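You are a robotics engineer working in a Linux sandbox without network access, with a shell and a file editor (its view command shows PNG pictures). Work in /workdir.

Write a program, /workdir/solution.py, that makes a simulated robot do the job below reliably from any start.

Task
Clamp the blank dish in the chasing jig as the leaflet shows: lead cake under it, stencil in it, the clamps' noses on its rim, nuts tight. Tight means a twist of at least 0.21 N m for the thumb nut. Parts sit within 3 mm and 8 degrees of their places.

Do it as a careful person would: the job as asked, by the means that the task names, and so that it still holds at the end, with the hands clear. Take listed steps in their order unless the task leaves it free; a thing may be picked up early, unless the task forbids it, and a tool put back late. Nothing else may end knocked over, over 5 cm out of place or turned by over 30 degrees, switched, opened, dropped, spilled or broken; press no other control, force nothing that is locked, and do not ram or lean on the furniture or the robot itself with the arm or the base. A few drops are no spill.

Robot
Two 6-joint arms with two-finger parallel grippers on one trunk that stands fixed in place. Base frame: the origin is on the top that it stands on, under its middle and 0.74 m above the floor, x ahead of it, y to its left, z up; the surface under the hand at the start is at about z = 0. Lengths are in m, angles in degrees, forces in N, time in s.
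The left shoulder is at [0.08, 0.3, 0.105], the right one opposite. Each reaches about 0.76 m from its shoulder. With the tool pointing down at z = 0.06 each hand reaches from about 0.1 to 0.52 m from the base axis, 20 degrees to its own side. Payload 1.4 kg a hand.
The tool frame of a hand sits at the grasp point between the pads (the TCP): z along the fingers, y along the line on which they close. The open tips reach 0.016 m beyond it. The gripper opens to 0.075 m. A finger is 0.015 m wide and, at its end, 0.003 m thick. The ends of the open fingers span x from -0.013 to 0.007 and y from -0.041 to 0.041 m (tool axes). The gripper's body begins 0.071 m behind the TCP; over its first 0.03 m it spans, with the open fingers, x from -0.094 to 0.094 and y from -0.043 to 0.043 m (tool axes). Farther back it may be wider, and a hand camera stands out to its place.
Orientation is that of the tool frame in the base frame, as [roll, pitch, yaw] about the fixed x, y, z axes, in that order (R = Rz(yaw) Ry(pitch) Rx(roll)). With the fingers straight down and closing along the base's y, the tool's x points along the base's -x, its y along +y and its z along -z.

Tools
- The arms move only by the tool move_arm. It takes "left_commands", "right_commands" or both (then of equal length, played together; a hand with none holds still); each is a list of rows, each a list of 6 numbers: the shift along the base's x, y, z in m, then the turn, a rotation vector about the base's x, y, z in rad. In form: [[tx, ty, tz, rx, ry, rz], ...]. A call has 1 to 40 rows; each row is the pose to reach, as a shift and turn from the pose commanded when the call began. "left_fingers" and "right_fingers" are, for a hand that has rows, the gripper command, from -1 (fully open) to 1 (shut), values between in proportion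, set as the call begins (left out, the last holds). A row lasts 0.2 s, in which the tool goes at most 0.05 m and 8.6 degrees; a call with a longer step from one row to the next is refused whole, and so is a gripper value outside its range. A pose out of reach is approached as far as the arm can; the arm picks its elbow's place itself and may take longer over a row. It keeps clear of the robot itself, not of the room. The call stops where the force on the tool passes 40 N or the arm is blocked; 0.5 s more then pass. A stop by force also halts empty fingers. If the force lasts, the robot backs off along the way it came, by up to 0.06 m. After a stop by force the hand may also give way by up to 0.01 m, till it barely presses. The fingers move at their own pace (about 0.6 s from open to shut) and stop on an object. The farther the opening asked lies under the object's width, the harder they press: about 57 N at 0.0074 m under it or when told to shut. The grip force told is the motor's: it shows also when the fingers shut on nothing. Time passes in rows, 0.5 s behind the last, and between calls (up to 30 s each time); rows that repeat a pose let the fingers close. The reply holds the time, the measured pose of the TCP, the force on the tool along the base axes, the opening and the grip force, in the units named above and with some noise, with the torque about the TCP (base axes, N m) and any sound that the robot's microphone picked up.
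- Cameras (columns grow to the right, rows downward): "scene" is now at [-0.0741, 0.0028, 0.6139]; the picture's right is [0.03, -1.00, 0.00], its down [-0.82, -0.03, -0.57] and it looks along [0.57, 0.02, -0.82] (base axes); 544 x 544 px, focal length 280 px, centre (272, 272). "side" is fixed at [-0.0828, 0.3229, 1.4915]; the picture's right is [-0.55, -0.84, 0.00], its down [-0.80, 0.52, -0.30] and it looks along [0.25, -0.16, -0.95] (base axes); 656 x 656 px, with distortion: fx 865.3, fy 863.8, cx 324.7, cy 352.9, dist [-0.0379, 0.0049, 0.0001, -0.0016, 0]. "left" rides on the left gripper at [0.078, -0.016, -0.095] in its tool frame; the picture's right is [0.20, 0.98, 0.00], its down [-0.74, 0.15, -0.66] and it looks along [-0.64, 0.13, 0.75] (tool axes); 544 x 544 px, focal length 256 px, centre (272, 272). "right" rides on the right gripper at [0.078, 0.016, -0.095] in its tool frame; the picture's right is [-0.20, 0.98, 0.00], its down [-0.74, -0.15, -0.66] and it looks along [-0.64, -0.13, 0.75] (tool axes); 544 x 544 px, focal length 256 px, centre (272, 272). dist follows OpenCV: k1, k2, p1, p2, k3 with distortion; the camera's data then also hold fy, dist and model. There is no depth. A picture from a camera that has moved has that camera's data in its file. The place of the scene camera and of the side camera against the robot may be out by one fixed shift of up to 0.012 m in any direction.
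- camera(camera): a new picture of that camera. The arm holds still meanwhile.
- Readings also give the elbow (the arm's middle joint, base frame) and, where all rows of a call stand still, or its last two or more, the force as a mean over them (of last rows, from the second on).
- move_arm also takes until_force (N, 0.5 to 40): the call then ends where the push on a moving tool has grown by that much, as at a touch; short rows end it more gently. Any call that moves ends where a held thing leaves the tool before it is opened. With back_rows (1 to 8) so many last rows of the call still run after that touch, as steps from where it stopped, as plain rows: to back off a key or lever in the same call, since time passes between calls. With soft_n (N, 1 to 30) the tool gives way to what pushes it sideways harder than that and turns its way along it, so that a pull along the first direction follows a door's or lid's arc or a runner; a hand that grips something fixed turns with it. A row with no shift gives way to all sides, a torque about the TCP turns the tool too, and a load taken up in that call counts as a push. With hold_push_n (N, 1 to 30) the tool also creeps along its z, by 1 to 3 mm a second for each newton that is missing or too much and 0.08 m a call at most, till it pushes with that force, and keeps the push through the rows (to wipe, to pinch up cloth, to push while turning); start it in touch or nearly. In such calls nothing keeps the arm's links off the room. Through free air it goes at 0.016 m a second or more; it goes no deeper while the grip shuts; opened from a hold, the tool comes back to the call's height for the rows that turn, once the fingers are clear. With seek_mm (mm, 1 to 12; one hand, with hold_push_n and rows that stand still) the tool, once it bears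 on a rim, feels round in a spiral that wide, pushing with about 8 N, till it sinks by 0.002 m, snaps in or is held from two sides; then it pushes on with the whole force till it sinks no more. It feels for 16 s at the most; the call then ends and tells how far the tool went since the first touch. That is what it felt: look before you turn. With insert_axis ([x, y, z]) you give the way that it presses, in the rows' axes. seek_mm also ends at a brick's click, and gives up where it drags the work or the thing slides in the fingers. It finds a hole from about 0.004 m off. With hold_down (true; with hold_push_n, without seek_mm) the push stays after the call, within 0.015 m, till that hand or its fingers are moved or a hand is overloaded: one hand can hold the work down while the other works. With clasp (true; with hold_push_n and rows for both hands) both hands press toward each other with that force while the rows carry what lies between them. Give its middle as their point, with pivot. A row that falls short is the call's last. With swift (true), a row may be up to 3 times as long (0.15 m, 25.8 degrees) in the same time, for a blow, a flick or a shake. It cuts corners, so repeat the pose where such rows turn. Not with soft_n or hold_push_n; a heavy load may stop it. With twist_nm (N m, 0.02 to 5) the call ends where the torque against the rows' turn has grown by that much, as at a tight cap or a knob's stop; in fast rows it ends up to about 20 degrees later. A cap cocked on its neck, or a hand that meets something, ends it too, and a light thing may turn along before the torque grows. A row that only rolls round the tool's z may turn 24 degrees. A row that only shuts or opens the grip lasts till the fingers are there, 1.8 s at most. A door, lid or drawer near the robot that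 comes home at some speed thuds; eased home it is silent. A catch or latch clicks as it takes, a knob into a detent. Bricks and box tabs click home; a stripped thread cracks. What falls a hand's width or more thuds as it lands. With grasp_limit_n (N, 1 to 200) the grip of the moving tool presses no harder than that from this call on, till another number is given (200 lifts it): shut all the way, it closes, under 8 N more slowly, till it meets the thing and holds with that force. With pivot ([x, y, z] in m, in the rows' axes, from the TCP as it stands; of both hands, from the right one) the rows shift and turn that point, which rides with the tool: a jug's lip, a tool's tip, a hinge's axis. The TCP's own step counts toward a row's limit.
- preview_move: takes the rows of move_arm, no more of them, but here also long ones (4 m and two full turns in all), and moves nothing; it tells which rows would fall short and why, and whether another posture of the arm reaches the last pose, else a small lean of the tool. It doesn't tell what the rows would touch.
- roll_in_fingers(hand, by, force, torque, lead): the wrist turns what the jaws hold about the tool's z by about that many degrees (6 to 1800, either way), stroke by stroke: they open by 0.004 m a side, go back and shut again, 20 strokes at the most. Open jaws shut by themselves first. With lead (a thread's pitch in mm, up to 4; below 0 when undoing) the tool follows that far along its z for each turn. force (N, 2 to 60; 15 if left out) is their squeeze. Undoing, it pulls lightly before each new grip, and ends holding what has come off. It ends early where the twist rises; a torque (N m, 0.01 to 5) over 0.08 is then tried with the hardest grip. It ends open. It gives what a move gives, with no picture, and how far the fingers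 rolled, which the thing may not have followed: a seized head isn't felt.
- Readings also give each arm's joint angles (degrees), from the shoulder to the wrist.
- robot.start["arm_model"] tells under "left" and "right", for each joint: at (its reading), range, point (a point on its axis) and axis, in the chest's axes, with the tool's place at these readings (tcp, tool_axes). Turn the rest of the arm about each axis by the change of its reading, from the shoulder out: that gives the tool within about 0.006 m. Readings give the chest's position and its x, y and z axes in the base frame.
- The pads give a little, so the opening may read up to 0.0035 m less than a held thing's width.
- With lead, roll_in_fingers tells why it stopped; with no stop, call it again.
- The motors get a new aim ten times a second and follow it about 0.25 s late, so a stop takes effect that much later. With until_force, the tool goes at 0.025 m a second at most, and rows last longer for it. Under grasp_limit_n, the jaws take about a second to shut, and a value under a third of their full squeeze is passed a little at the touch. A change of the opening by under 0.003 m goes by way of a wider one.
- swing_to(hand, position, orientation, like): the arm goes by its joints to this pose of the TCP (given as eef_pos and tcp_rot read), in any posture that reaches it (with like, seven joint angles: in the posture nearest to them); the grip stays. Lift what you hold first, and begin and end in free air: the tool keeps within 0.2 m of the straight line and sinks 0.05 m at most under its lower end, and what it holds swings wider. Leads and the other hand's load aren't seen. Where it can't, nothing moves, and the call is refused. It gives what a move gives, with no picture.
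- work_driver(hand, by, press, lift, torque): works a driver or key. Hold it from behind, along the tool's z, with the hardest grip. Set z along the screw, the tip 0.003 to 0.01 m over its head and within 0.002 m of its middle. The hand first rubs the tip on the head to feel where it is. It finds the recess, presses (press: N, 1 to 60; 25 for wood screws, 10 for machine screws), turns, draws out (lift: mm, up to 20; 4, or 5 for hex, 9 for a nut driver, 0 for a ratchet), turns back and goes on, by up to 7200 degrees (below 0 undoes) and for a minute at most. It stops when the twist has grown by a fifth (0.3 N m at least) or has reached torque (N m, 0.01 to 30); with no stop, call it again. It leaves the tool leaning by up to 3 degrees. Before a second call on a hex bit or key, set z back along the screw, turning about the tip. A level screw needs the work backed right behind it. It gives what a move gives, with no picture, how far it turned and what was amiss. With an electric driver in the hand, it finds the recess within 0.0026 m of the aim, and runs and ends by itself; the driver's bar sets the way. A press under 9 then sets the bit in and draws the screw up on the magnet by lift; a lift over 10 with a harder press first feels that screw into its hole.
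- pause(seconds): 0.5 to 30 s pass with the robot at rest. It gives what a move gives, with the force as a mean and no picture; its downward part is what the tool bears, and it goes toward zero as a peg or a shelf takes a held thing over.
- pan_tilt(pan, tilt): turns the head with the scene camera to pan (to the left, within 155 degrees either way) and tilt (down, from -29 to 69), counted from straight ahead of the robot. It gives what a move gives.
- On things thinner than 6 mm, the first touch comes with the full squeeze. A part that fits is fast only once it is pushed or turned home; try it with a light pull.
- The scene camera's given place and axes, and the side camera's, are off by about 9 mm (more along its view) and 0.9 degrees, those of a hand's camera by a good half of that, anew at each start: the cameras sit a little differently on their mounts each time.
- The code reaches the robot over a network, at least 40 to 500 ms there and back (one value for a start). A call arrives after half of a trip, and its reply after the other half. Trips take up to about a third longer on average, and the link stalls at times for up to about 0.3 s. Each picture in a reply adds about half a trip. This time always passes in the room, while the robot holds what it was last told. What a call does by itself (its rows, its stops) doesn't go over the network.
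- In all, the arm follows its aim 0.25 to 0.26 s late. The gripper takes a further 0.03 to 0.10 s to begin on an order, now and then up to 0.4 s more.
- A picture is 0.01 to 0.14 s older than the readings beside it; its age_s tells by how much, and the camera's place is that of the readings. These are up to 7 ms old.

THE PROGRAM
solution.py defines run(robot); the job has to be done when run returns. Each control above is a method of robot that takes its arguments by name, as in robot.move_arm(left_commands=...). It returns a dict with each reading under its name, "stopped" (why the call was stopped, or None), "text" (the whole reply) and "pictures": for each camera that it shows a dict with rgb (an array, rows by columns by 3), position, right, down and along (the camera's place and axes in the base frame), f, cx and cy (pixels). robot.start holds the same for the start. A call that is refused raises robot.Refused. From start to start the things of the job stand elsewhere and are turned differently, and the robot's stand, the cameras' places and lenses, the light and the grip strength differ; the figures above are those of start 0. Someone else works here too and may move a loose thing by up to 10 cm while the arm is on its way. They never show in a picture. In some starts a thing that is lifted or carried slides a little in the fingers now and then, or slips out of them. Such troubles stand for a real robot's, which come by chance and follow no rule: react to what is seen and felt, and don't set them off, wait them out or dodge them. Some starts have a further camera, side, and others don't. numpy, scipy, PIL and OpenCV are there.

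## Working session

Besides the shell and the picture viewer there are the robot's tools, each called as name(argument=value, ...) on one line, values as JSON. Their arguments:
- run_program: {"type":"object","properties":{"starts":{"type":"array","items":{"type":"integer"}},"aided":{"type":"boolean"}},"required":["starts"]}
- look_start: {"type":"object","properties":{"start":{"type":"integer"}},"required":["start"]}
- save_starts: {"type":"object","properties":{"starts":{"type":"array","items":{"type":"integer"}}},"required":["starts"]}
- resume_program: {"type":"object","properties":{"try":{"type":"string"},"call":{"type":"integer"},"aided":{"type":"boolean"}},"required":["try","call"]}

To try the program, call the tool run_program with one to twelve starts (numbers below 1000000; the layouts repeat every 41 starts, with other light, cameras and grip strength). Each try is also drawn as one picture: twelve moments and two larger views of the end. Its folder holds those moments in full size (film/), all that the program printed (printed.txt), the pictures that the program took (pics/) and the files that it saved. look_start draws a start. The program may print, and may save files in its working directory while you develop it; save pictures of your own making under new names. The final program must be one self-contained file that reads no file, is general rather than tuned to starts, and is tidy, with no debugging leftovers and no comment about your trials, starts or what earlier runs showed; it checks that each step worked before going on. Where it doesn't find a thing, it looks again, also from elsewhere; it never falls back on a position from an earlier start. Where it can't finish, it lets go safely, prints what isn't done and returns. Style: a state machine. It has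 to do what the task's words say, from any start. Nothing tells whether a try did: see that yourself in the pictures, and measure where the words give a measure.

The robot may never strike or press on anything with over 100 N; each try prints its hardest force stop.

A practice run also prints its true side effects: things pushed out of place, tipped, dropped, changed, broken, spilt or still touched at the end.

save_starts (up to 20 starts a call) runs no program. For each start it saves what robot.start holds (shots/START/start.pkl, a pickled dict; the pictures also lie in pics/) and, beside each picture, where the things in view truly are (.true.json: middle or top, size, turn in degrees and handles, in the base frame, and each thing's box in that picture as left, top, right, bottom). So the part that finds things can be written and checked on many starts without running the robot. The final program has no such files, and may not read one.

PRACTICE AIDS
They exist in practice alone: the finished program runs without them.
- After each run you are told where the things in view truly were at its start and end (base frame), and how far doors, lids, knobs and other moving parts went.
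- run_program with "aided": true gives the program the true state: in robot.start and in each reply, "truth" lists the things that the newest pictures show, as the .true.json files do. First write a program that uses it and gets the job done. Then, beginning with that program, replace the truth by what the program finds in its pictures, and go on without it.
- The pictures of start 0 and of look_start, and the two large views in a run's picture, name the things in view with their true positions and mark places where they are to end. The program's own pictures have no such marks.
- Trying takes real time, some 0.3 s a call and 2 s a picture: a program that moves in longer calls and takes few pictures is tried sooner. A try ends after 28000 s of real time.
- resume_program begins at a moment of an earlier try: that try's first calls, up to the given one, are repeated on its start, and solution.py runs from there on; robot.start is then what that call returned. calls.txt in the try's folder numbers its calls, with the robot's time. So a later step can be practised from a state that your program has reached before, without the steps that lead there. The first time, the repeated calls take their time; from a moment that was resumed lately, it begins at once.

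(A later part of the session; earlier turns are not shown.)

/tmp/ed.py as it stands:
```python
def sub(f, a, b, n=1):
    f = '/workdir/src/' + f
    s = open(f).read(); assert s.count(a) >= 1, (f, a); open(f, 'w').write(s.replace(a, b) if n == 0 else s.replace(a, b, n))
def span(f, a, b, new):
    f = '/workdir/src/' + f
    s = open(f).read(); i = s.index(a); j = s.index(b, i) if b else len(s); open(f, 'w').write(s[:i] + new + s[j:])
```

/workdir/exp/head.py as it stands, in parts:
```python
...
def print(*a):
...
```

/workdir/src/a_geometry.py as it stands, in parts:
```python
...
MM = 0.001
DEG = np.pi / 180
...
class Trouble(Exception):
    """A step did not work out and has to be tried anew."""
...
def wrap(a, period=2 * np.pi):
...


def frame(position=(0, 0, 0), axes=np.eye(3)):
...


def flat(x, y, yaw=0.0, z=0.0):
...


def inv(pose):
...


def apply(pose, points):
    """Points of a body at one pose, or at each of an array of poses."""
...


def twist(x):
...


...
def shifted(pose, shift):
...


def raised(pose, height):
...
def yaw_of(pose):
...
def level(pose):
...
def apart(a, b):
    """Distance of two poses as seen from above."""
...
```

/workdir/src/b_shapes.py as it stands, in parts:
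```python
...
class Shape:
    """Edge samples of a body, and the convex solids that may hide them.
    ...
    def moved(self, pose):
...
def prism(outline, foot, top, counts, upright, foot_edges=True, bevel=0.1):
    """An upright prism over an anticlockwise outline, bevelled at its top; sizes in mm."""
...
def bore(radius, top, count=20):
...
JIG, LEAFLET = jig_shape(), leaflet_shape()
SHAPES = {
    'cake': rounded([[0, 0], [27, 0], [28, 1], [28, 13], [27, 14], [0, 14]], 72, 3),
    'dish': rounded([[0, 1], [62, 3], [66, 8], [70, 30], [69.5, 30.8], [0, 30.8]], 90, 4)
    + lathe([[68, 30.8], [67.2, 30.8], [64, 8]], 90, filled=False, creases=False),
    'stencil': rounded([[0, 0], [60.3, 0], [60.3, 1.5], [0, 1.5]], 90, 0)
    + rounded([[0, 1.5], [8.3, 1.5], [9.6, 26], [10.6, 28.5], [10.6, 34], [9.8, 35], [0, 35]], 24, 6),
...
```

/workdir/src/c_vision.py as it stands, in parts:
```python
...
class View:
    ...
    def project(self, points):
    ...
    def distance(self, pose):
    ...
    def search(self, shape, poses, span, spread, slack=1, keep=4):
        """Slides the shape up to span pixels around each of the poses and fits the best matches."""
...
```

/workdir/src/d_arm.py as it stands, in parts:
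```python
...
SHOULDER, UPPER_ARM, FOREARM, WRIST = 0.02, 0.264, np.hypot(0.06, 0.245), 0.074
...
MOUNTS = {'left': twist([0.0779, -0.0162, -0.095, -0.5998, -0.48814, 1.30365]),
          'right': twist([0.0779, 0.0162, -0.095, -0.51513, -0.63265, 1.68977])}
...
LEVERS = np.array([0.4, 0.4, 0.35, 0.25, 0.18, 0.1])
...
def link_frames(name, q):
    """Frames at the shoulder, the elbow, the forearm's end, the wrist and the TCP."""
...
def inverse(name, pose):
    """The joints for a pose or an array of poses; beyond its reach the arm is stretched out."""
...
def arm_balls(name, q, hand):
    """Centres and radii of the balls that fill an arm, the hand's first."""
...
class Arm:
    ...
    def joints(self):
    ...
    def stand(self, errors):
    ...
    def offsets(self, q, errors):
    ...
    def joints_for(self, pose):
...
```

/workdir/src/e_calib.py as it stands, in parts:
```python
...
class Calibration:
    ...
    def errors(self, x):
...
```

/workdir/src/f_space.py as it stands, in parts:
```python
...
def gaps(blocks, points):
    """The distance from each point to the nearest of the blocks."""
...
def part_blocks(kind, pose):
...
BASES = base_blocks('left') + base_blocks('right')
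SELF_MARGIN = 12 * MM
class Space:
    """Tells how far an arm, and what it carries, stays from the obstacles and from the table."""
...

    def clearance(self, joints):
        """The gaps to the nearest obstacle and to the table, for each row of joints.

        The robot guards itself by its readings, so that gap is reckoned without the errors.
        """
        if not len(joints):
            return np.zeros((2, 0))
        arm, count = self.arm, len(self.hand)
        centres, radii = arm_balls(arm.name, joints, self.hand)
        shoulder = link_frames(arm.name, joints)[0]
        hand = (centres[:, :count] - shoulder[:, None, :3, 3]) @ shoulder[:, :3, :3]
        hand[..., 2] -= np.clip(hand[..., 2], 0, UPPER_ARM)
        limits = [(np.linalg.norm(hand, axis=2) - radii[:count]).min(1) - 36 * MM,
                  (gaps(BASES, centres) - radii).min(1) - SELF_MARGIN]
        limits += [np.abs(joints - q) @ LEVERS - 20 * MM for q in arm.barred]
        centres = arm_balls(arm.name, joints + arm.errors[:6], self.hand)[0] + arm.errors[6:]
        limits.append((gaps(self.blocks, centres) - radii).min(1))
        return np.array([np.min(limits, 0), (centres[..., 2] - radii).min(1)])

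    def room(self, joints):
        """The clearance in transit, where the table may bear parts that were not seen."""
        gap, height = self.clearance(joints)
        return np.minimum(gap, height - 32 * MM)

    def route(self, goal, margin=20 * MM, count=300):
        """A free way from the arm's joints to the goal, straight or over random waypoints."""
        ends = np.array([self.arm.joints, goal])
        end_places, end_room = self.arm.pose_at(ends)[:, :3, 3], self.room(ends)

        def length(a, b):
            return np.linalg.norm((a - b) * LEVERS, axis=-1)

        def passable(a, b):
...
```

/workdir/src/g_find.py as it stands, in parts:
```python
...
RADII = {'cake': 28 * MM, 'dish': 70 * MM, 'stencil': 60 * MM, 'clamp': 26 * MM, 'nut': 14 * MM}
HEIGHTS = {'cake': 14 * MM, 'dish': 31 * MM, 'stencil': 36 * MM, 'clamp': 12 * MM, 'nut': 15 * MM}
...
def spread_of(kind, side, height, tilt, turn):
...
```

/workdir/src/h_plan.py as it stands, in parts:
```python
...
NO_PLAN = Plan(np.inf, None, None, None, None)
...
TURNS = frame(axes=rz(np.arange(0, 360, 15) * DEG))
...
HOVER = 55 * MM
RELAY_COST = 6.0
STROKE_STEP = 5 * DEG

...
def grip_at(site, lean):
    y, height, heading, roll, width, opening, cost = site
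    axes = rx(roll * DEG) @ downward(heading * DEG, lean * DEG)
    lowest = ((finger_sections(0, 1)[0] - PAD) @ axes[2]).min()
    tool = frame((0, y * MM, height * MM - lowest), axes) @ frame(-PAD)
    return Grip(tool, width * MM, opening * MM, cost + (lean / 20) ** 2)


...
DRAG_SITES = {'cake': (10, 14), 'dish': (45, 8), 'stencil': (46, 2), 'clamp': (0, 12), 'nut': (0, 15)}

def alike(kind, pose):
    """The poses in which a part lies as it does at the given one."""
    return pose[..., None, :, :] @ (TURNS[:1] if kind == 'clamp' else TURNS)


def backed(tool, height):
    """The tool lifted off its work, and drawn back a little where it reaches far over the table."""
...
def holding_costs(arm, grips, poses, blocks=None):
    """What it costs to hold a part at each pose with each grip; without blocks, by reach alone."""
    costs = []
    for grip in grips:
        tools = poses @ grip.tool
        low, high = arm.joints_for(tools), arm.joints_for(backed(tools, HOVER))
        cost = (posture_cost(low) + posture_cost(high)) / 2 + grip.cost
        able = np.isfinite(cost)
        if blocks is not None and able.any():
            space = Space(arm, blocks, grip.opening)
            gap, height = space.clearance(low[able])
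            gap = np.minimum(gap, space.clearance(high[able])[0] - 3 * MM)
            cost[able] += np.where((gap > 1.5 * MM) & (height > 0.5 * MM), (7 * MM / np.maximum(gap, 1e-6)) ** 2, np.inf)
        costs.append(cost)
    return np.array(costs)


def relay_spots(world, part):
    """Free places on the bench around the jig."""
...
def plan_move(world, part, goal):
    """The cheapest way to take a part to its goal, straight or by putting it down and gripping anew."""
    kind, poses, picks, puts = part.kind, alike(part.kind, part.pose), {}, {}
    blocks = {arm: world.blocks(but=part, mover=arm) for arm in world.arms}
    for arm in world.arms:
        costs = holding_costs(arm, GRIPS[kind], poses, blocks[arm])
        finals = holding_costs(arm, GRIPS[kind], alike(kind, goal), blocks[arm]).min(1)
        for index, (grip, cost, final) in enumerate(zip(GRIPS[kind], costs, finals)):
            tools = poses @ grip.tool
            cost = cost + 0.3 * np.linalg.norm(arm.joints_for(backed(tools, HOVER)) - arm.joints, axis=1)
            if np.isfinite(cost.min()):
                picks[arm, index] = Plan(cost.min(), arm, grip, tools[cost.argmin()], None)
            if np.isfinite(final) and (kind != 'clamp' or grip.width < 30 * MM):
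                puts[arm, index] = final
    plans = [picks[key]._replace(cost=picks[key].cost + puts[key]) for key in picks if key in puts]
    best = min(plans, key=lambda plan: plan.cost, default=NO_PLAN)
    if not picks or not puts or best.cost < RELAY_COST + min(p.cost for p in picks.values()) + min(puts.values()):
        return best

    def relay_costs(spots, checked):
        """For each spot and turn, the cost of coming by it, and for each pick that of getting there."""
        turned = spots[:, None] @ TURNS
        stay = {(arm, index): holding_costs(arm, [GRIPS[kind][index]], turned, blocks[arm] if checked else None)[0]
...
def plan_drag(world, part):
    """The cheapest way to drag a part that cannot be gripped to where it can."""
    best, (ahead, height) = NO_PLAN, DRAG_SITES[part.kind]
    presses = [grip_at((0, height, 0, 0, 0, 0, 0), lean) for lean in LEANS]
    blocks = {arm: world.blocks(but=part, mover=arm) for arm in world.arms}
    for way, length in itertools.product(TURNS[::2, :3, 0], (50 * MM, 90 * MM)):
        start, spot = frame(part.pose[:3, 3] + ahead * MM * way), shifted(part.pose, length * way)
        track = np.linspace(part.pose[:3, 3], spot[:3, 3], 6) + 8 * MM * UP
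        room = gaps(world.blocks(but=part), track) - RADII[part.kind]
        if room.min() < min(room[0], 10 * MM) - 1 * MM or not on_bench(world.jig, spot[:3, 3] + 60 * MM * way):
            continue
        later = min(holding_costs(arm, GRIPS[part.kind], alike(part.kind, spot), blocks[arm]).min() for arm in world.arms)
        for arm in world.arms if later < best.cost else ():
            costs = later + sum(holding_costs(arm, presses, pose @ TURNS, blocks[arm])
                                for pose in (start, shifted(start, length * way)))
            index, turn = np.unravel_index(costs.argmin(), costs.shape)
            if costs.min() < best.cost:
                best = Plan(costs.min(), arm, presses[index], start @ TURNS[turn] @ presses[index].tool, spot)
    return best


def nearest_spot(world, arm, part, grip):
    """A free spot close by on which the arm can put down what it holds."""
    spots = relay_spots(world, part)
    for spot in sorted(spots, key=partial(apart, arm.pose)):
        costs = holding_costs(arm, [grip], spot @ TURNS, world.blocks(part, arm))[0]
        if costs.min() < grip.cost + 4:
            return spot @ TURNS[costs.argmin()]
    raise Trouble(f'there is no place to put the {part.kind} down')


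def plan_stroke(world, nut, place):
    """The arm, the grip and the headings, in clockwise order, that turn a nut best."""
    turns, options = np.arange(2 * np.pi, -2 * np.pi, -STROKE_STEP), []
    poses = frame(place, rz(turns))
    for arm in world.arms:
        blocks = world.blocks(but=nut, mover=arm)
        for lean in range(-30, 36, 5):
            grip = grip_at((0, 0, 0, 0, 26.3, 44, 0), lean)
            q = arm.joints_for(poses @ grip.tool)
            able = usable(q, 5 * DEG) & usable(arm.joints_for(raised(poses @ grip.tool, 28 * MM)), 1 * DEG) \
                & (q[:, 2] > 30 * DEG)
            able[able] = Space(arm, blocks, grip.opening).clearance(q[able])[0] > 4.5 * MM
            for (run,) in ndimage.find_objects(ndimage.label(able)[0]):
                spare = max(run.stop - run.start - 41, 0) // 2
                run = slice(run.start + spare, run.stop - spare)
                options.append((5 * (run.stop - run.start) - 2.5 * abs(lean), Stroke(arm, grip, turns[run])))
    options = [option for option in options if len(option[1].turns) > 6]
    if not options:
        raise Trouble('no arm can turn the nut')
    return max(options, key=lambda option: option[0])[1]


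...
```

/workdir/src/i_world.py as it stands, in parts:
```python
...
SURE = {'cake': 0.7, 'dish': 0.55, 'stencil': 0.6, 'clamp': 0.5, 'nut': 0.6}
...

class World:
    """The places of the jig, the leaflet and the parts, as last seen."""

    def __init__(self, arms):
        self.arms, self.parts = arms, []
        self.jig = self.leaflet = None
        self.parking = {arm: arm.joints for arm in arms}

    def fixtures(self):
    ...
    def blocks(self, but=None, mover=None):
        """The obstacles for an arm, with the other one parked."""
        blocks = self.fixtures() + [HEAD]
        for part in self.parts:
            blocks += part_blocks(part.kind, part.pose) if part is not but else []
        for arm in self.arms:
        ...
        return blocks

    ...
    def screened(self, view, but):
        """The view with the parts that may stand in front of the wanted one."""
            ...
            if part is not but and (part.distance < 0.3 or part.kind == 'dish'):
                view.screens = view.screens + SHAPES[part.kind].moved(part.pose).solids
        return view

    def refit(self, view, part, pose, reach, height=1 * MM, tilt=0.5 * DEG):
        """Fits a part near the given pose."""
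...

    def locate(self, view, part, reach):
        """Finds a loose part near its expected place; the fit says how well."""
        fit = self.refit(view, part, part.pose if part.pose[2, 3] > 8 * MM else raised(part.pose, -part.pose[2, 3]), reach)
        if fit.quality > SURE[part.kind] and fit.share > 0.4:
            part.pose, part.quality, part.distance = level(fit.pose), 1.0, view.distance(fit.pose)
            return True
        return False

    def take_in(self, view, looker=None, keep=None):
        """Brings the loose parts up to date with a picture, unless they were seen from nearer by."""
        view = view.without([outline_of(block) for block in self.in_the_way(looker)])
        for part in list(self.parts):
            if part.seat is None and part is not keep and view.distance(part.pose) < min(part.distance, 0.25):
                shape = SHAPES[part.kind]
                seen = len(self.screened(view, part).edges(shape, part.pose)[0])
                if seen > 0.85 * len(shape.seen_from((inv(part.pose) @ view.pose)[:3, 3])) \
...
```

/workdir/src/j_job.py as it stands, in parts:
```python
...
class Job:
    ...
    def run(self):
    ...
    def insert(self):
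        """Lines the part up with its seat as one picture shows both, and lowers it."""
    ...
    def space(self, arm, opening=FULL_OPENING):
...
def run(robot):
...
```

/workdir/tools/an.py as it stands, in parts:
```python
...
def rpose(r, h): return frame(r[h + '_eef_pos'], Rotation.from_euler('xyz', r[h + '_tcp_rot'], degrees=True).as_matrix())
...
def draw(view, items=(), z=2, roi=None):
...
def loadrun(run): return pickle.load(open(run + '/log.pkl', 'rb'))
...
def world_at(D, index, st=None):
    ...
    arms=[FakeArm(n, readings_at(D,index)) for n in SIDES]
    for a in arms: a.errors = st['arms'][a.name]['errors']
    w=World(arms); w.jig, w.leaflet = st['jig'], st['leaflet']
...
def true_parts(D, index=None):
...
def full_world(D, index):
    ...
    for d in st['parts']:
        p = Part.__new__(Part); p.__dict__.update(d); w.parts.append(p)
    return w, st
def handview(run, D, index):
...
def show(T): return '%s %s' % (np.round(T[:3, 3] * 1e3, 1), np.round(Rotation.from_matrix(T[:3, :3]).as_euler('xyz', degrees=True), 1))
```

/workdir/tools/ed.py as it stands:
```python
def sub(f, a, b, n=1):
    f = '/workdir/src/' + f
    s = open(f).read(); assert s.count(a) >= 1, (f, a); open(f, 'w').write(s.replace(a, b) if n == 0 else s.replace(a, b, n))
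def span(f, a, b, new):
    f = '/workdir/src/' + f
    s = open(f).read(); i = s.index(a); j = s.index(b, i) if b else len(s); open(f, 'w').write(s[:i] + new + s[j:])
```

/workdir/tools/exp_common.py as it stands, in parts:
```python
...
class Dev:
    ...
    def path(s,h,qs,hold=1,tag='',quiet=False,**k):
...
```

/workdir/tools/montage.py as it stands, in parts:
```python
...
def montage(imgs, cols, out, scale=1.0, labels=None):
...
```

```bash
cd /workdir && python3 - <<'E'
import sys; sys.path.insert(0,'tools')
from ed import *
span('f_space.py',"    def clearance(self, joints):","    def route(",'''    def clearance(self, joints):
        """The gaps to the nearest obstacle, to the table and to the robot's body, for each row of joints.

        The robot guards its body by its readings, so that gap is reckoned without the errors.
        """
        if not len(joints):
            return np.zeros((3, 0))
        arm, count = self.arm, len(self.hand)
        centres, radii = arm_balls(arm.name, joints, self.hand)
        shoulder = link_frames(arm.name, joints)[0]
        hand = (centres[:, :count] - shoulder[:, None, :3, 3]) @ shoulder[:, :3, :3]
        hand[..., 2] -= np.clip(hand[..., 2], 0, UPPER_ARM)
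        body = [(np.linalg.norm(hand, axis=2) - radii[:count]).min(1) - 36 * MM,
                (gaps(BASES, centres) - radii).min(1) - SELF_MARGIN]
        body += [0.6 * (np.abs(joints - q) @ LEVERS - 35 * MM) for q in arm.barred]
        centres = apply(arm.stand(arm.errors), arm_balls(arm.name, joints + arm.offsets(joints, arm.errors), self.hand)[0])
        return np.array([(gaps(self.blocks, centres) - radii).min(1), (centres[..., 2] - radii).min(1), np.min(body, 0)])

    def room(self, joints):
        """The clearance in transit, where the table may bear parts that were not seen."""
        return (self.clearance(joints) - [[0], [32 * MM], [0]]).min(0)

''')
sub('h_plan.py','''            gap, height = space.clearance(low[able])
            gap = np.minimum(gap, space.clearance(high[able])[0] - 3 * MM)
            cost[able] += np.where((gap > 1.5 * MM) & (height > 0.5 * MM), (7 * MM / np.maximum(gap, 1e-6)) ** 2, np.inf)
''','''            gap, height, body = np.minimum(space.clearance(low[able]), space.clearance(high[able]) - 3 * MM)
            cramp = (7 * MM / np.maximum(gap, 1e-6)) ** 2 + (np.maximum(30 * MM - body, 0) / (7 * MM)) ** 2
            cost[able] += np.where((gap > 1.5 * MM) & (height > 0.5 * MM) & (body > 0), cramp, np.inf)
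''')
sub('h_plan.py',"able[able] = Space(arm, blocks, grip.opening).clearance(q[able])[0] > 4.5 * MM","able[able] = (Space(arm, blocks, grip.opening).clearance(q[able]).T > [4.5 * MM, 0, 15 * MM]).all(1)")
E
grep -n "out of reach" runs/019_start5/printed.txt | wc -l; cat tools/t15.py; python3 - <<'E'
import sys; sys.path.insert(0,'/workdir/tools')
from an import *
D=loadrun('/workdir/runs/019_start5')
for i,(c,a,r,p) in enumerate(D['log']):
    if c=='move_arm' and 'out of reach' in r['text']:
        h='left' if 'left_commands' in a else 'right'
        print(i,h,r[h+'_eef_pos'],r[h+'_tcp_rot'],np.round(inverse(h,rpose(r,h))/DEG), re.search(r'out of reach[^\n]{0,110}',r['text'])[0])
E
```

```text
21
import sys; sys.path.insert(0,'tools')
from an import *
import time
NAMES={'lead cake':'cake','blank dish':'dish','scale stencil':'stencil','strap clamp':'clamp','thumb nut':'nut'}
L=pickle.load(open('v/layouts.pkl','rb'))
class FA(Arm):
    def __init__(s,name): s.name=name; s.errors=np.zeros(9); s.mount=MOUNTS[name]; s.barred=[]; s.q=np.r_[120*DEG*SIDES[name],AT_EASE]
    joints=property(lambda s:s.q)
def lean_of(g): return round(np.arcsin(np.linalg.norm(g.tool[:2,2]))/DEG*np.sign(-g.tool[2,0]))
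def world_of(st):
    arms=[FA(n) for n in SIDES]; w=World(arms); w.jig=L[st]['J']; t=L[st]['leaf']; w.leaflet=flat(*t['centre'][:2],(t['yaw']+90)*DEG) if t['centre'][0] else w.jig@flat(0.3,0)
    w.parts=[Part(NAMES[t['name']],flat(*t['centre'][:2],(t['yaw']+180)*DEG),0.3) for t in L[st]['things'] if t['name'] in NAMES]
    return w
if __name__=='__main__':
  for st in map(int,sys.argv[1:]):
    w=world_of(st); out=[]; t0=time.time()
    for i,seat in enumerate(SEATS):
        goal=w.jig@seat.pose; c=w.loose(seat.kind)
        if not c: out.append('?'); w.parts.append(Part(seat.kind,goal,0)); w.parts[-1].seat=i; continue
        plan,part=min(((plan_move(w,p,goal),p) for p in c),key=lambda x:x[0].cost)
        if plan.arm is None: out.append('NONE-%s%s'%(seat.kind,np.round(part.pose[:2,3],2)))
        else:
            o='%s:%s%d/%.0f'%(seat.kind[:2],plan.arm.name[0],lean_of(plan.grip),plan.cost)
            if plan.spot is not None:
                part.pose=plan.spot; p2=plan_move(w,part,goal); o+='>%s%d%s'%(p2.arm.name[0],lean_of(p2.grip),'' if p2.spot is None else '!!')
            out.append(o)
        part.pose=goal; part.seat=i
        if seat.kind=='nut':
            try: s=plan_stroke(w,part,goal[:3,3]-UP*MM); out.append('[%s%d %d]'%(s.arm.name[0],lean_of(s.grip),5*len(s.turns)-5))
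            except Trouble: out.append('NOSTROKE')
    print(st,*out,'%.0fs'%(time.time()-t0),flush=True)
227 left [0.0505, 0.1556, 0.0795] [-179.4, -20.8, -4.6] [-128.  -16.  135.   73.  -17.   54.] out of reach, approached as far as the arm can: row 2 (row 2: the arm would meet the robot's body; short by 0.004 m and 3.
228 left [0.0497, 0.1559, 0.0784] [-179.2, -20.3, -4.8] [-128.  -16.  135.   73.  -16.   55.] out of reach, approached as far as the arm can: row 1 (row 1: the arm would meet the robot's body; short by 0.006 m and 3.
260 left [0.0457, 0.1497, 0.0747] [175.9, 1.4, 176.2] [-81. -22. 134.  72.  -2. -78.] out of reach, approached as far as the arm can: row 18 (row 18: the arm would meet the robot's body; short by 0.004 m and 
265 left [0.0466, 0.1505, 0.0767] [176.5, 10.6, 175.4] [-91. -24. 133.  73. -11. -87.] out of reach, approached as far as the arm can: row 5 (row 5: the arm would meet the robot's body; short by 0.004 m and 1.
272 left [0.0536, 0.139, 0.075] [178.5, 3.2, 174.8] [-81. -22. 133.  69.  -3. -76.] out of reach, approached as far as the arm can: row 13 (row 13: the arm would meet the robot's body; short by 0.016 m and 
277 left [0.0473, 0.152, 0.0787] [175.2, 9.7, 172.6] [-90. -23. 132.  74. -10. -83.] out of reach, approached as far as the arm can: row 3 (row 3: the arm would meet the robot's body; short by 0.01 m and 2.0
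282 left [0.05, 0.1491, 0.0792] [178.0, 21.3, 173.7] [-101.  -24.  133.   75.  -21.  -96.] out of reach, approached as far as the arm can: row 5 (row 5: the arm would meet the robot's body; short by 0.003 m and 1.
286 left [0.0499, 0.1545, 0.0784] [175.8, 11.7, 173.9] [-91. -24. 133.  74. -12. -85.] out of reach, approached as far as the arm can: row 3 (row 3: the arm would meet the robot's body; short by 0.005 m and 0.
291 left [0.0483, 0.1511, 0.0768] [174.4, 2.9, 175.4] [-82. -21. 132.  73.  -4. -78.] out of reach, approached as far as the arm can: row 4 (row 4: the arm would meet the robot's body; short by 0.009 m and 2.
296 left [0.0367, 0.1459, 0.0773] [178.9, 30.2, 173.5] [-114.  -19.  132.   79.  -28. -111.] out of reach, approached as far as the arm can: row 8 (row 8: the arm would meet the robot's body; short by 0.006 m and 2.
301 left [0.0502, 0.1534, 0.0787] [175.0, 14.2, 173.9] [-93. -23. 132.  75. -14. -88.] out of reach, approached as far as the arm can: row 4 (row 4: the arm would meet the robot's body; short by 0.01 m and 2.0
306 left [0.0368, 0.1525, 0.0779] [175.0, 29.7, 170.0] [-114.  -18.  131.   80.  -27. -109.] out of reach, approached as far as the arm can: row 3 (row 3: the arm would meet the robot's body; short by 0.005 m and 1.
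311 left [0.0406, 0.1542, 0.0767] [175.0, 30.8, 171.3] [-114.  -18.  132.   81.  -28. -110.] out of reach, approached as far as the arm can: row 5 (row 5: the arm would meet the robot's body; short by 0.004 m and 1.
316 left [0.0412, 0.1497, 0.0789] [176.1, 31.7, 170.3] [-114.  -19.  131.   80.  -29. -109.] out of reach, approached as far as the arm can: row 6 (row 6: the arm would meet the robot's body; short by 0.006 m and 1.
321 left [0.0523, 0.1488, 0.0791] [176.7, 24.4, 174.4] [-103.  -22.  132.   77.  -24. -100.] out of reach, approached as far as the arm can: row 3 (row 3: the arm would meet the robot's body; short by 0.008 m and 2.
326 left [0.0459, 0.1551, 0.0749] [173.0, -6.1, 175.6] [-75. -18. 133.  74.   3. -70.] out of reach, approached as far as the arm can: row 8 (row 8: the arm would meet the robot's body; short by 0.005 m and 3.
338 left [0.047, 0.1545, 0.0791] [177.6, 18.6, 179.7] [ -99.  -25.  133.   77.  -18. -100.] out of reach, approached as far as the arm can: row 2 (row 2: the arm would meet the robot's body; short by 0.009 m and 8.
339 left [0.0472, 0.1545, 0.0791] [177.6, 18.7, 179.7] [ -99.  -25.  133.   77.  -18. -100.] out of reach, approached as far as the arm can: row 1 (row 1: the arm would meet the robot's body; short by 0.007 m and 3.
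343 left [0.0307, 0.1559, 0.077] [177.5, 30.6, 171.5] [-118.  -19.  132.   81.  -28. -114.] out of reach, approached as far as the arm can: row 6 (row 6: the arm would meet the robot's body; short by 0.004 m and 1.
348 left [0.0338, 0.158, 0.0782] [177.2, 30.9, 172.1] [-117.  -20.  132.   82.  -28. -114.] out of reach, approached as far as the arm can: row 3 (row 3: the arm would meet the robot's body; short by 0.005 m and 1.
359 left [0.0516, 0.152, 0.0787] [178.6, 22.9, 176.1] [-102.  -25.  134.   76.  -22. -100.] out of reach, approached as far as the arm can: row 40 (row 40: the arm would meet the robot's body; short by 0.013 m and 
364 left [0.0488, 0.1584, 0.079] [176.3, 22.6, 174.4] [-103.  -24.  133.   78.  -22. -100.] out of reach, approached as far as the arm can: row 4 (row 4: the arm would meet the robot's body; short by 0.009 m and 1.
369 left [0.035, 0.1593, 0.0784] [176.0, 30.2, 171.8] [-116.  -20.  132.   82.  -27. -113.] out of reach, approached as far as the arm can: row 4 (row 4: the arm would meet the robot's body; short by 0.005 m and 1.
```

```bash
cd /workdir && python3 - <<'E'
import sys; sys.path.insert(0,'tools')
from ed import *
sub('h_plan.py',"def alike(kind, pose):",'''def resting(pose):
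    """A part's pose as it was seen, with the height put right if it lies on the bench."""
    return raised(pose, -pose[2, 3]) if pose[2, 3] < 11 * MM else pose


def alike(kind, pose):''')
sub('h_plan.py',"alike(part.kind, part.pose), {}, {}","alike(part.kind, resting(part.pose)), {}, {}")
sub('h_plan.py',"""            cost = cost + 0.3 * np.linalg.norm(arm.joints_for(backed(tools, HOVER)) - arm.joints, axis=1)
""","""            cost = cost + 0.3 * np.linalg.norm(arm.joints_for(backed(tools, HOVER)) - arm.joints, axis=1)
            cost += sum(2.0 for tried in part.failures if tried.arm is arm and tried.grip is grip)
""")
sub('h_plan.py',"""    best, (ahead, height) = NO_PLAN, DRAG_SITES[part.kind]
""","""    best, pose, (ahead, height) = NO_PLAN, resting(part.pose), DRAG_SITES[part.kind]
""")
sub('h_plan.py',"""frame(part.pose[:3, 3] + ahead * MM * way), shifted(part.pose, length * way)
        track = np.linspace(part.pose[:3, 3], spot""","""frame(pose[:3, 3] + ahead * MM * way), shifted(pose, length * way)
        track = np.linspace(pose[:3, 3], spot""")
sub('h_plan.py',"""holding_costs(arm, presses, pose @ TURNS, blocks[arm])
                                for pose in (start""","""holding_costs(arm, presses, end @ TURNS, blocks[arm])
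                                for end in (start""")
sub('h_plan.py',"cost + (lean / 20) ** 2)","cost + (lean / 20) ** 2)")
sub('h_plan.py',"                puts[arm, index] = final\n","                puts[arm, index] = final + (np.linalg.norm(grip.tool[:2, 2]) / 0.42) ** 4\n")
span('h_plan.py',"def nearest_spot(","def plan_stroke",'''def nearest_spot(world, arm, part, grip):
    """A free spot close by on which the arm can put down what it holds."""
    spots, blocks = relay_spots(world, part), world.blocks(part, arm)
    hopes = holding_costs(arm, [grip], spots[:, None] @ TURNS)[0].min(1) + [20 * apart(arm.pose, spot) for spot in spots]
    spots = spots[np.argsort(hopes)[:30]]
    costs = holding_costs(arm, [grip], spots[:, None] @ TURNS, blocks)[0] + [[20 * apart(arm.pose, spot)] for spot in spots]
    if not np.isfinite(costs.min()):
        raise Trouble(f'there is no place to put the {part.kind} down')
    index, turn = np.unravel_index(costs.argmin(), costs.shape)
    return spots[index] @ TURNS[turn]


''')
sub('h_plan.py',"STROKE_STEP = 5 * DEG","STROKE_STEP = 7.5 * DEG")
sub('h_plan.py',"run.stop - run.start - 41, 0)","run.stop - run.start - 28, 0)")
sub('h_plan.py',"(5 * (run.stop - run.start) - 2.5 * abs(lean)","(3 * (run.stop - run.start) - abs(lean)")
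sub('h_plan.py',"len(option[1].turns) > 6","len(option[1].turns) > 4")

span('i_world.py',"SURE =","class World",'''SURE = 0.42
# Only a large part shows how far away it is, and so how high it lies.
HEIGHT_SPREADS = {'cake': 3 * MM, 'dish': 5 * MM, 'stencil': 5 * MM, 'clamp': 1 * MM, 'nut': 1 * MM}


class Part:
    def __init__(self, kind, fit, distance):
        self.kind, self.pose, self.quality, self.distance = kind, level(fit.pose), fit.quality, distance
        self.seat, self.failures, self.misses = None, [], 0
        self.turned, self.idle, self.tightenings = 0.0, [], 0

    @property
    def worth(self):
        return self.quality * RADII[self.kind] ** 0.5 / (0.5 + self.distance)


''')
sub('i_world.py',"part_blocks(part.kind, part.pose) if","part_blocks(part.kind, resting(part.pose)) if")
sub('i_world.py',"SHAPES[part.kind].moved(part.pose).solids","SCREENS[part.kind].moved(part.pose).solids")
span('i_world.py',"    def refit(","    def take_in",'''    def locate(self, view, part, reach):
        """Looks for a loose part near its expected place, and tells whether it is there."""
        turns = [0] if part.kind != 'clamp' else range(0, 360, 15) if part.distance > 0.2 else [0, -12, 12]
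        heights = (0, -1.5, 1.5) if RADII[part.kind] > 50 * MM else (0,)
        pose, rise = resting(part.pose), HEIGHT_SPREADS[part.kind]
        fit = self.screened(view, part).search(
            SHAPES[part.kind], [pose @ flat(0, 0, turn * DEG, height * rise) for turn in turns for height in heights],
            view.span(pose, reach), spread_of(part.kind, reach, rise, 0.7 * DEG, 15 * DEG), keep=6)
        self.last = fit  #DEV
        if fit.quality > SURE and fit.share > 0.4:
            part.pose, part.quality, part.distance = level(fit.pose), 1.0, view.distance(fit.pose)
            return True
        return False

''')
E
cat > tools/l3.py <<'E'
from an import *
from multiprocessing import Pool
import re as R
def upgrade(w,st):
    for a in w.arms: a.home=st['arms'][a.name]['home']; a.errors=np.r_[a.errors,0,0][:11]
def one(run):
    try: notes=open(run+'/notes.txt').read().split('\n')
    except: return []
    D=loadrun(run); out=[]
    for i,l in enumerate(notes):
        if 'not located' in l or (' locate ' in l and ' plan ' in notes[i-1]):
            idx=int(l.split()[-1] if 'not located' in l else l.split()[3]); pl=notes[i-1]; kind=pl.split()[3]
            xyz=np.array(R.search(r'\[(.*?)\]',pl)[1].split(),float)*MM
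            w,st=full_world(D,idx-1); v=handview(run,D,idx)
            c=[p for p in w.parts if p.kind==kind]
            if not c: continue
            part=min(c,key=lambda p:np.linalg.norm(p.pose[:2,3]-xyz[:2])); prior=part.pose
            tp=[p for k,p in true_parts(D,idx) if k==kind]
            t=min(tp,key=lambda p:apart(p,part.pose)) if tp else np.eye(4)
            ok=w.locate(v,part,35*MM); f=w.last
            out.append('%s %d %s %s prior-off %.0f -> %s q%.2f sh%.2f off %s yaw %.0f'%(run[9:],idx,kind,'NOT' if 'not' in l else 'was',apart(prior,t)/MM,ok,f.quality,f.share,np.round((f.pose-t)[:3,3]/MM),wrap(yaw_of(f.pose)-yaw_of(t))/DEG*(kind=='clamp')))
    return out
if __name__=='__main__':
    with Pool(2) as p:
        for o in p.imap(one,sys.argv[1:]): print('\n'.join(o),flush=True)
E
python3 - <<'E'
s=open('/workdir/tools/an.py').read()
s=s.replace("s.errors=np.zeros(9); s.mount=MOUNTS[name]; s.barred=[];","s.errors=np.zeros(11); s.mount=MOUNTS[name]; s.barred=[]; s.home=np.array([0.5,25,78,76,0,0])*DEG;")
s=s.replace("for a in arms: a.errors = st['arms'][a.name]['errors']","for a in arms: a.errors = np.r_[st['arms'][a.name]['errors'],0,0][:11]; a.home=st['arms'][a.name]['home']")
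s=s.replace("p.__dict__.update(d); w.parts","p.__dict__.update(d); p.failures=[]; w.parts")
open('/workdir/tools/an.py','w').write(s)
E
export OMP_NUM_THREADS=1 OPENBLAS_NUM_THREADS=1; time python3 tools/l3.py runs/018_start0 runs/019_start* > v/a.txt; wc -l v/a.txt; grep -v "was.*True" v/a.txt; echo; sort -t q -k2 v/a.txt | grep True | awk '{print}' | grep "q0.[45]"
```

```text
108 v/a.txt
start0 155 clamp NOT prior-off 93 -> False q0.36 sh1.00 off [ 22. -50.   0.] yaw -162
start1 64 dish NOT prior-off 57 -> False q0.18 sh0.99 off [ 17. -18.  -8.] yaw 0
start11 39 cake NOT prior-off 26 -> True q0.93 sh1.00 off [8. 2. 7.] yaw 0
start11 56 cake NOT prior-off 26 -> True q0.92 sh1.00 off [8. 2. 7.] yaw 0
start12 68 dish NOT prior-off 74 -> False q0.21 sh0.89 off [-19. -20.  -2.] yaw -0
start12 161 stencil NOT prior-off 8 -> True q0.98 sh1.00 off [4. 3. 8.] yaw -0
start2 38 cake NOT prior-off 10 -> True q0.63 sh1.00 off [4. 1. 1.] yaw -0
start2 53 cake NOT prior-off 11 -> True q0.56 sh1.00 off [ 5.  1. -0.] yaw -0
start2 67 cake NOT prior-off 8 -> True q0.57 sh1.00 off [ 5.  2. -0.] yaw -0
start2 73 cake NOT prior-off 5 -> True q0.71 sh1.00 off [4. 1. 2.] yaw -0
start2 77 cake NOT prior-off 3 -> True q0.64 sh1.00 off [ 4.  2. -1.] yaw -0
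start3 38 cake NOT prior-off 14 -> True q0.69 sh1.00 off [ 1.  3. -1.] yaw -0
start3 55 cake NOT prior-off 14 -> True q0.66 sh1.00 off [ 2.  5. -0.] yaw -0
start3 143 stencil NOT prior-off 7 -> True q0.87 sh1.00 off [ 2.  2. 40.] yaw -0
start4 336 nut was prior-off 9 -> False q1.00 sh0.36 off [65. 13.  0.] yaw 0
start5 100 stencil NOT prior-off 12 -> True q0.99 sh0.75 off [  0.   1. -10.] yaw 0

start7 154 stencil NOT prior-off 7 -> True q0.55 sh1.00 off [-3.  2. 10.] yaw -0
start9 276 nut NOT prior-off 58 -> False q0.17 sh1.00 off [48. 68.  0.] yaw 0

start7 154 stencil NOT prior-off 7 -> True q0.55 sh1.00 off [-3.  2. 10.] yaw -0
start9 162 clamp was prior-off 2 -> True q0.55 sh1.00 off [-3. -4. -1.] yaw -3
start5 334 clamp was prior-off 11 -> True q0.55 sh1.00 off [14.  3. -1.] yaw 180
start2 53 cake NOT prior-off 11 -> True q0.56 sh1.00 off [ 5.  1. -0.] yaw -0
start2 67 cake NOT prior-off 8 -> True q0.57 sh1.00 off [ 5.  2. -0.] yaw -0
start0 157 clamp was prior-off 17 -> True q0.58 sh1.00 off [ 3. -2. -1.] yaw 0
real	0m16.804s
user	0m30.955s
sys	0m0.640s
```

```bash
cd /workdir && cat > tools/l4.py <<'E'
from an import *
import re as R
ims=[]
for a in sys.argv[1:]:
    run,idx=a.split(':'); run=glob.glob('runs/*'+run)[-1]; idx=int(idx); D=loadrun(run); notes=open(run+'/notes.txt').read().split('\n')
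    pl=[l for l in notes if ' plan ' in l and int(l.split()[0])<=idx][-1]; kind=pl.split()[3]
    xyz=np.array(R.search(r'\[(.*?)\]',pl)[1].split(),float)*MM
    w,st=full_world(D,idx-1); v=handview(run,D,idx)
    part=min([p for p in w.parts if p.kind==kind],key=lambda p:np.linalg.norm(p.pose[:2,3]-xyz[:2])); d=part.distance
    w.locate(v,part,35*MM); f=w.last; print(a,d,show(f.pose),f.quality,f.count,v.distance(f.pose))
    ims.append(draw(v,[(SHAPES[kind],f.pose,(0,255,0))],3,(*v.project(f.pose[:3,3]),70)))
    ims.append(draw(v,[],3,(*v.project(f.pose[:3,3]),70)))
montage(ims,4,'v/m.png',1)
E
python3 tools/l4.py 019_start5:334 019_start9:162 018_start0:157 019_start2:53 019_start4:336 019_start7:154
```

```text
019_start5:334 0.18822703106510366 [ 40.5 137.6  -0.7] [ 0.1 -0.1 -7.5] 0.5465400218963623 66 0.1832072958874335
019_start9:162 0.190779237313386 [ 440.3 -261.8   -1.2] [  0.3  -0.3 103. ] 0.5482392311096191 97 0.1820357267450347
018_start0:157 0.7867024268373534 [ 385.8 -239.1   -0.8] [  0.4  -0.1 -95.9] 0.5800902843475342 97 0.17436352465803678
019_start2:53 0.7876221257800594 [389.8  -9.9  -0.3] [ 0.  -0.1 -0. ] 0.5568287968635559 78 0.18188216349736605
019_start4:336 0.23452794469335742 [343.2 -82.4   0.1] [-0. -0.  0.] 1.0 27 0.2279631058637527
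019_start7:154 0.45813614120725926 [280.2 807.6  10. ] [ 0.2  0.4 -0. ] 0.5548630356788635 132 0.18769338777822483
```

View /workdir/v/m.png

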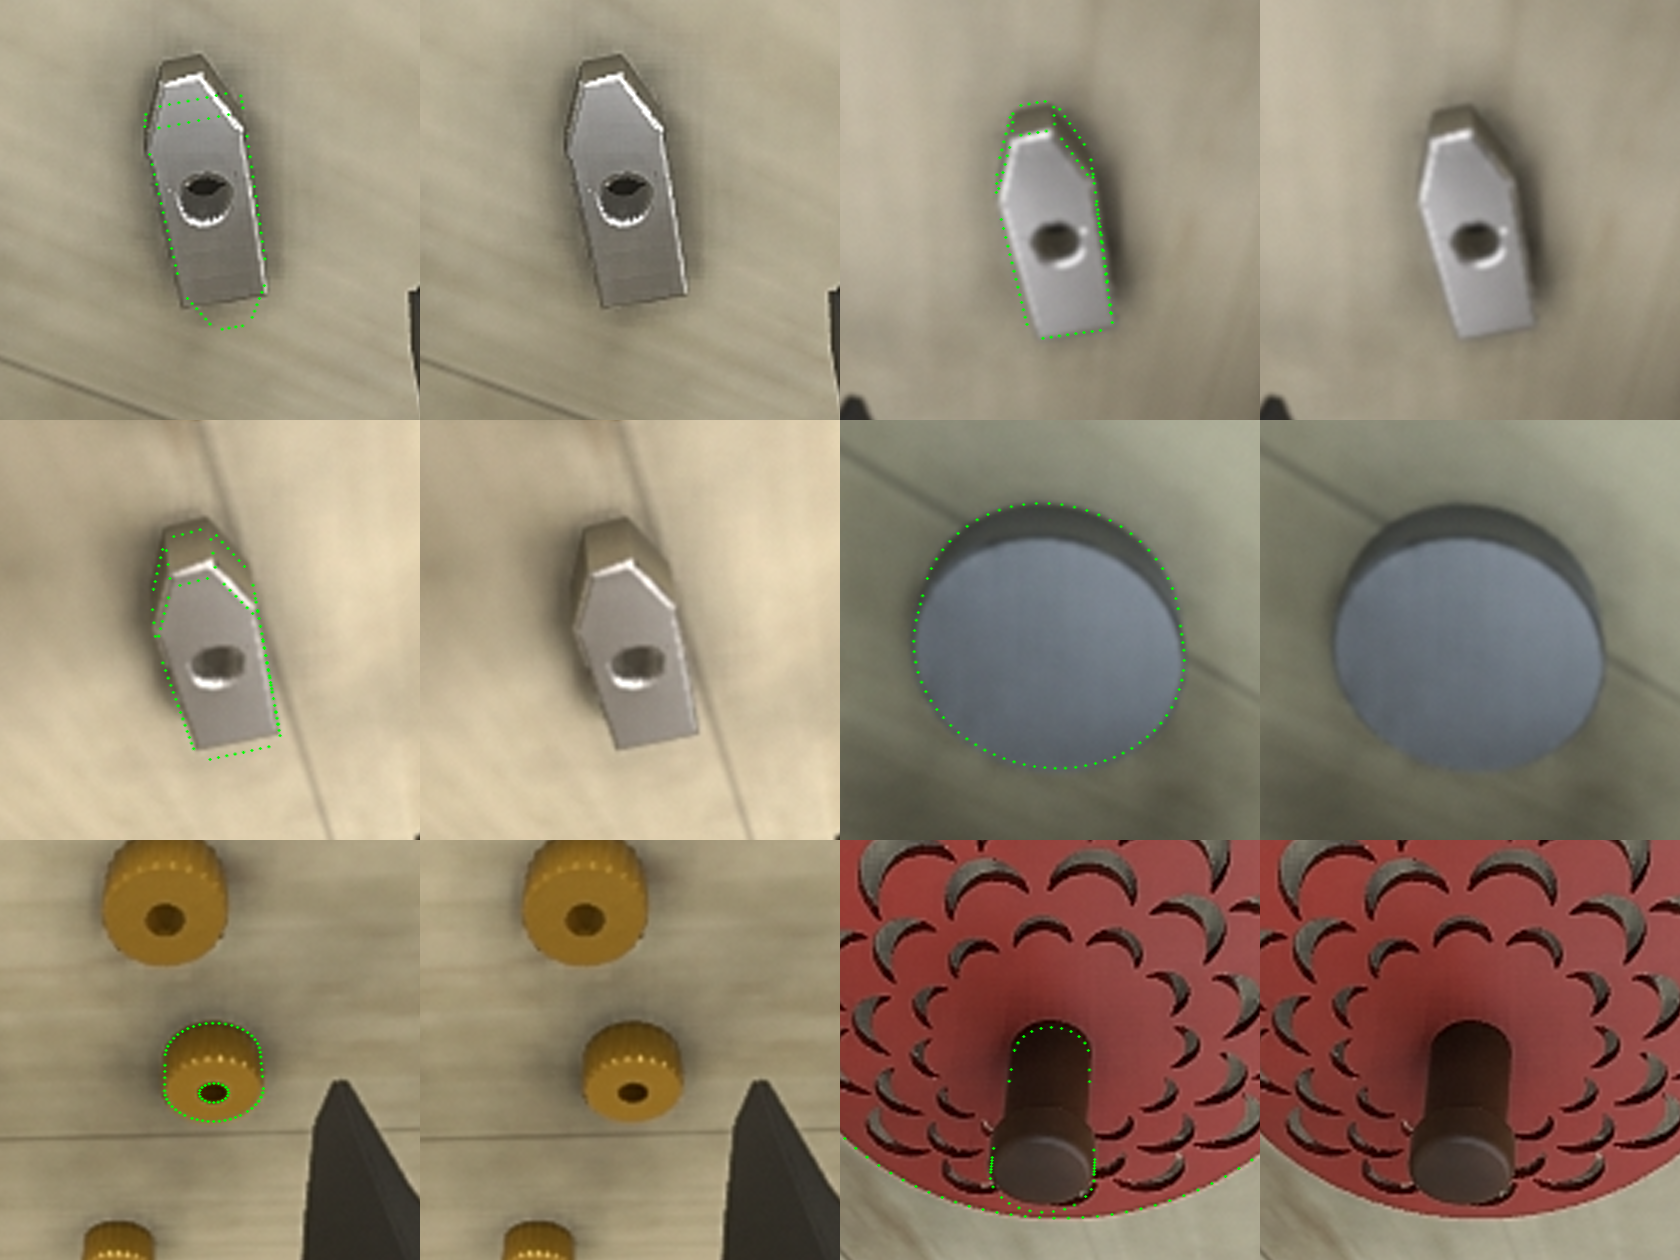

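```bash
cd /workdir && cat > tools/h3.py <<'E'
from an import *
from multiprocessing import Pool
H=pickle.load(open('v/held.pkl','rb')); kind='clamp'
O=[[24.5, -4.1], [24.5, 4.1], [12.3, 10], [-26.15, 10], [-26.15, -10], [12.3, -10]]
def body(top,bevel,foot=-0.25,fe=True): return prism(O,foot,top,[4,6,14,8,14,6],3,fe,bevel=bevel)
def hole(r,top,n=20): return Shape(bore(r,top,n).rows)
V={'none':body(12.5,.8),'4.7':body(12.3,.8)+hole(4.7,12.3),'4.2':body(12.3,.8)+hole(4.2,12.3),'5.2':body(12.3,.8)+hole(5.2,12.3),'4.5/12':body(12,.6)+hole(4.5,12),'4.5/40':body(12.3,.8)+hole(4.5,12.3,40),'nofoot':body(12.3,.8,fe=False)+hole(4.5,12.3)}
C=[]; DD={}
for r in H:
    if r['kind']!=kind or r['tilt']>2: continue
    D=DD.get(r['run']) or DD.setdefault(r['run'],loadrun(r['run'])); v=handview(r['run'],D,r['i'])
    T=r['centre']@frame((0.8*MM,0,-HEIGHTS[kind]/2))
    v.screens=v.screens+[s for s in JIG.moved(r['jig']).solids]
    C.append([v,T,T,r])
def bias(k):
    shape=V[k]; E=[]; rng=np.random.default_rng(0)
    for v,T,P,r in C:
        P=T@twist(rng.normal(size=6)*[1.5*MM,.4*MM,1.5*MM,.4*DEG,1.5*DEG,.4*DEG])
        f=v.search(shape,[P],8,(3*MM,.8*MM,3*MM,.7*DEG,4*DEG,.7*DEG)); e=(inv(T)@f.pose)[:3,3]/MM
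        E.append([*e,f.quality,r['state']=='insert'])
    E=np.array(E)
    return '\n'.join('%8s %s %d xyzq mean %s sd %s max %s'%(k,'held' if m else 'seat',(E[:,4]==m).sum(),E[E[:,4]==m,:4].mean(0),E[E[:,4]==m,:4].std(0),abs(E[E[:,4]==m,:3]).max(0)) for m in (1,0))
if __name__=='__main__':
    with Pool(2) as p:
        for s in p.imap(bias,V): print(s,flush=True)
    ims=[]
    for v,T,P,r in C[::len(C)//6][:6]:
        f=v.search(V['4.7'],[T],8,(3*MM,.8*MM,3*MM,.7*DEG,4*DEG,.7*DEG))
        ims+=[draw(v,[(V['4.7'],f.pose,(0,255,0))],3,(*v.project(T[:3,3]),70)),draw(v,[],3,(*v.project(T[:3,3]),70))]
    montage(ims,4,'v/m.png',1)
E
export OMP_NUM_THREADS=1 OPENBLAS_NUM_THREADS=1; time python3 tools/h3.py
```

```text
    none held 51 xyzq mean [-0.28  0.03 -0.08  0.84] sd [0.89 0.38 1.17 0.09] max [3.28 1.2  5.3 ]
    none seat 19 xyzq mean [-0.5   0.02 -0.18  0.85] sd [0.65 0.26 1.12 0.1 ] max [1.74 0.67 3.11]
     4.7 held 51 xyzq mean [-0.49  0.02 -0.05  0.76] sd [0.87 0.38 1.09 0.07] max [2.53 1.06 4.68]
     4.7 seat 19 xyzq mean [-0.45  0.    0.    0.8 ] sd [0.71 0.28 1.21 0.09] max [2.17 0.83 2.88]
     4.2 held 51 xyzq mean [-0.62  0.01 -0.27  0.72] sd [0.87 0.37 1.   0.06] max [2.79 1.   3.35]
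     4.2 seat 19 xyzq mean [-0.44  0.01 -0.03  0.8 ] sd [0.62 0.29 1.15 0.09] max [1.65 0.82 2.8 ]
     5.2 held 51 xyzq mean [-0.56  0.04 -0.27  0.81] sd [0.78 0.37 1.   0.08] max [2.71 1.28 5.26]
     5.2 seat 19 xyzq mean [-0.42  0.04  0.04  0.84] sd [0.73 0.27 1.2  0.09] max [2.18 0.57 2.73]
  4.5/12 held 51 xyzq mean [-0.74 -0.01 -0.08  0.76] sd [0.8  0.36 1.09 0.07] max [2.31 1.13 4.54]
  4.5/12 seat 19 xyzq mean [-0.44  0.    0.05  0.79] sd [0.7  0.29 1.18 0.09] max [2.17 0.86 2.75]
  4.5/40 held 51 xyzq mean [-0.79 -0.03 -0.68  0.73] sd [0.9  0.35 1.24 0.07] max [3.02 1.05 2.95]
  4.5/40 seat 19 xyzq mean [-0.49 -0.03 -0.17  0.77] sd [0.63 0.33 1.17 0.08] max [2.07 1.12 3.49]
  nofoot held 51 xyzq mean [-0.15  0.01  0.11  0.73] sd [1.13 0.31 0.88 0.08] max [3.09 0.7  2.74]
  nofoot seat 19 xyzq mean [-0.42 -0.01  0.19  0.81] sd [1.27 0.31 1.93 0.07] max [3.19 0.98 4.83]
real	0m27.109s
user	0m44.408s
sys	0m2.527s
```

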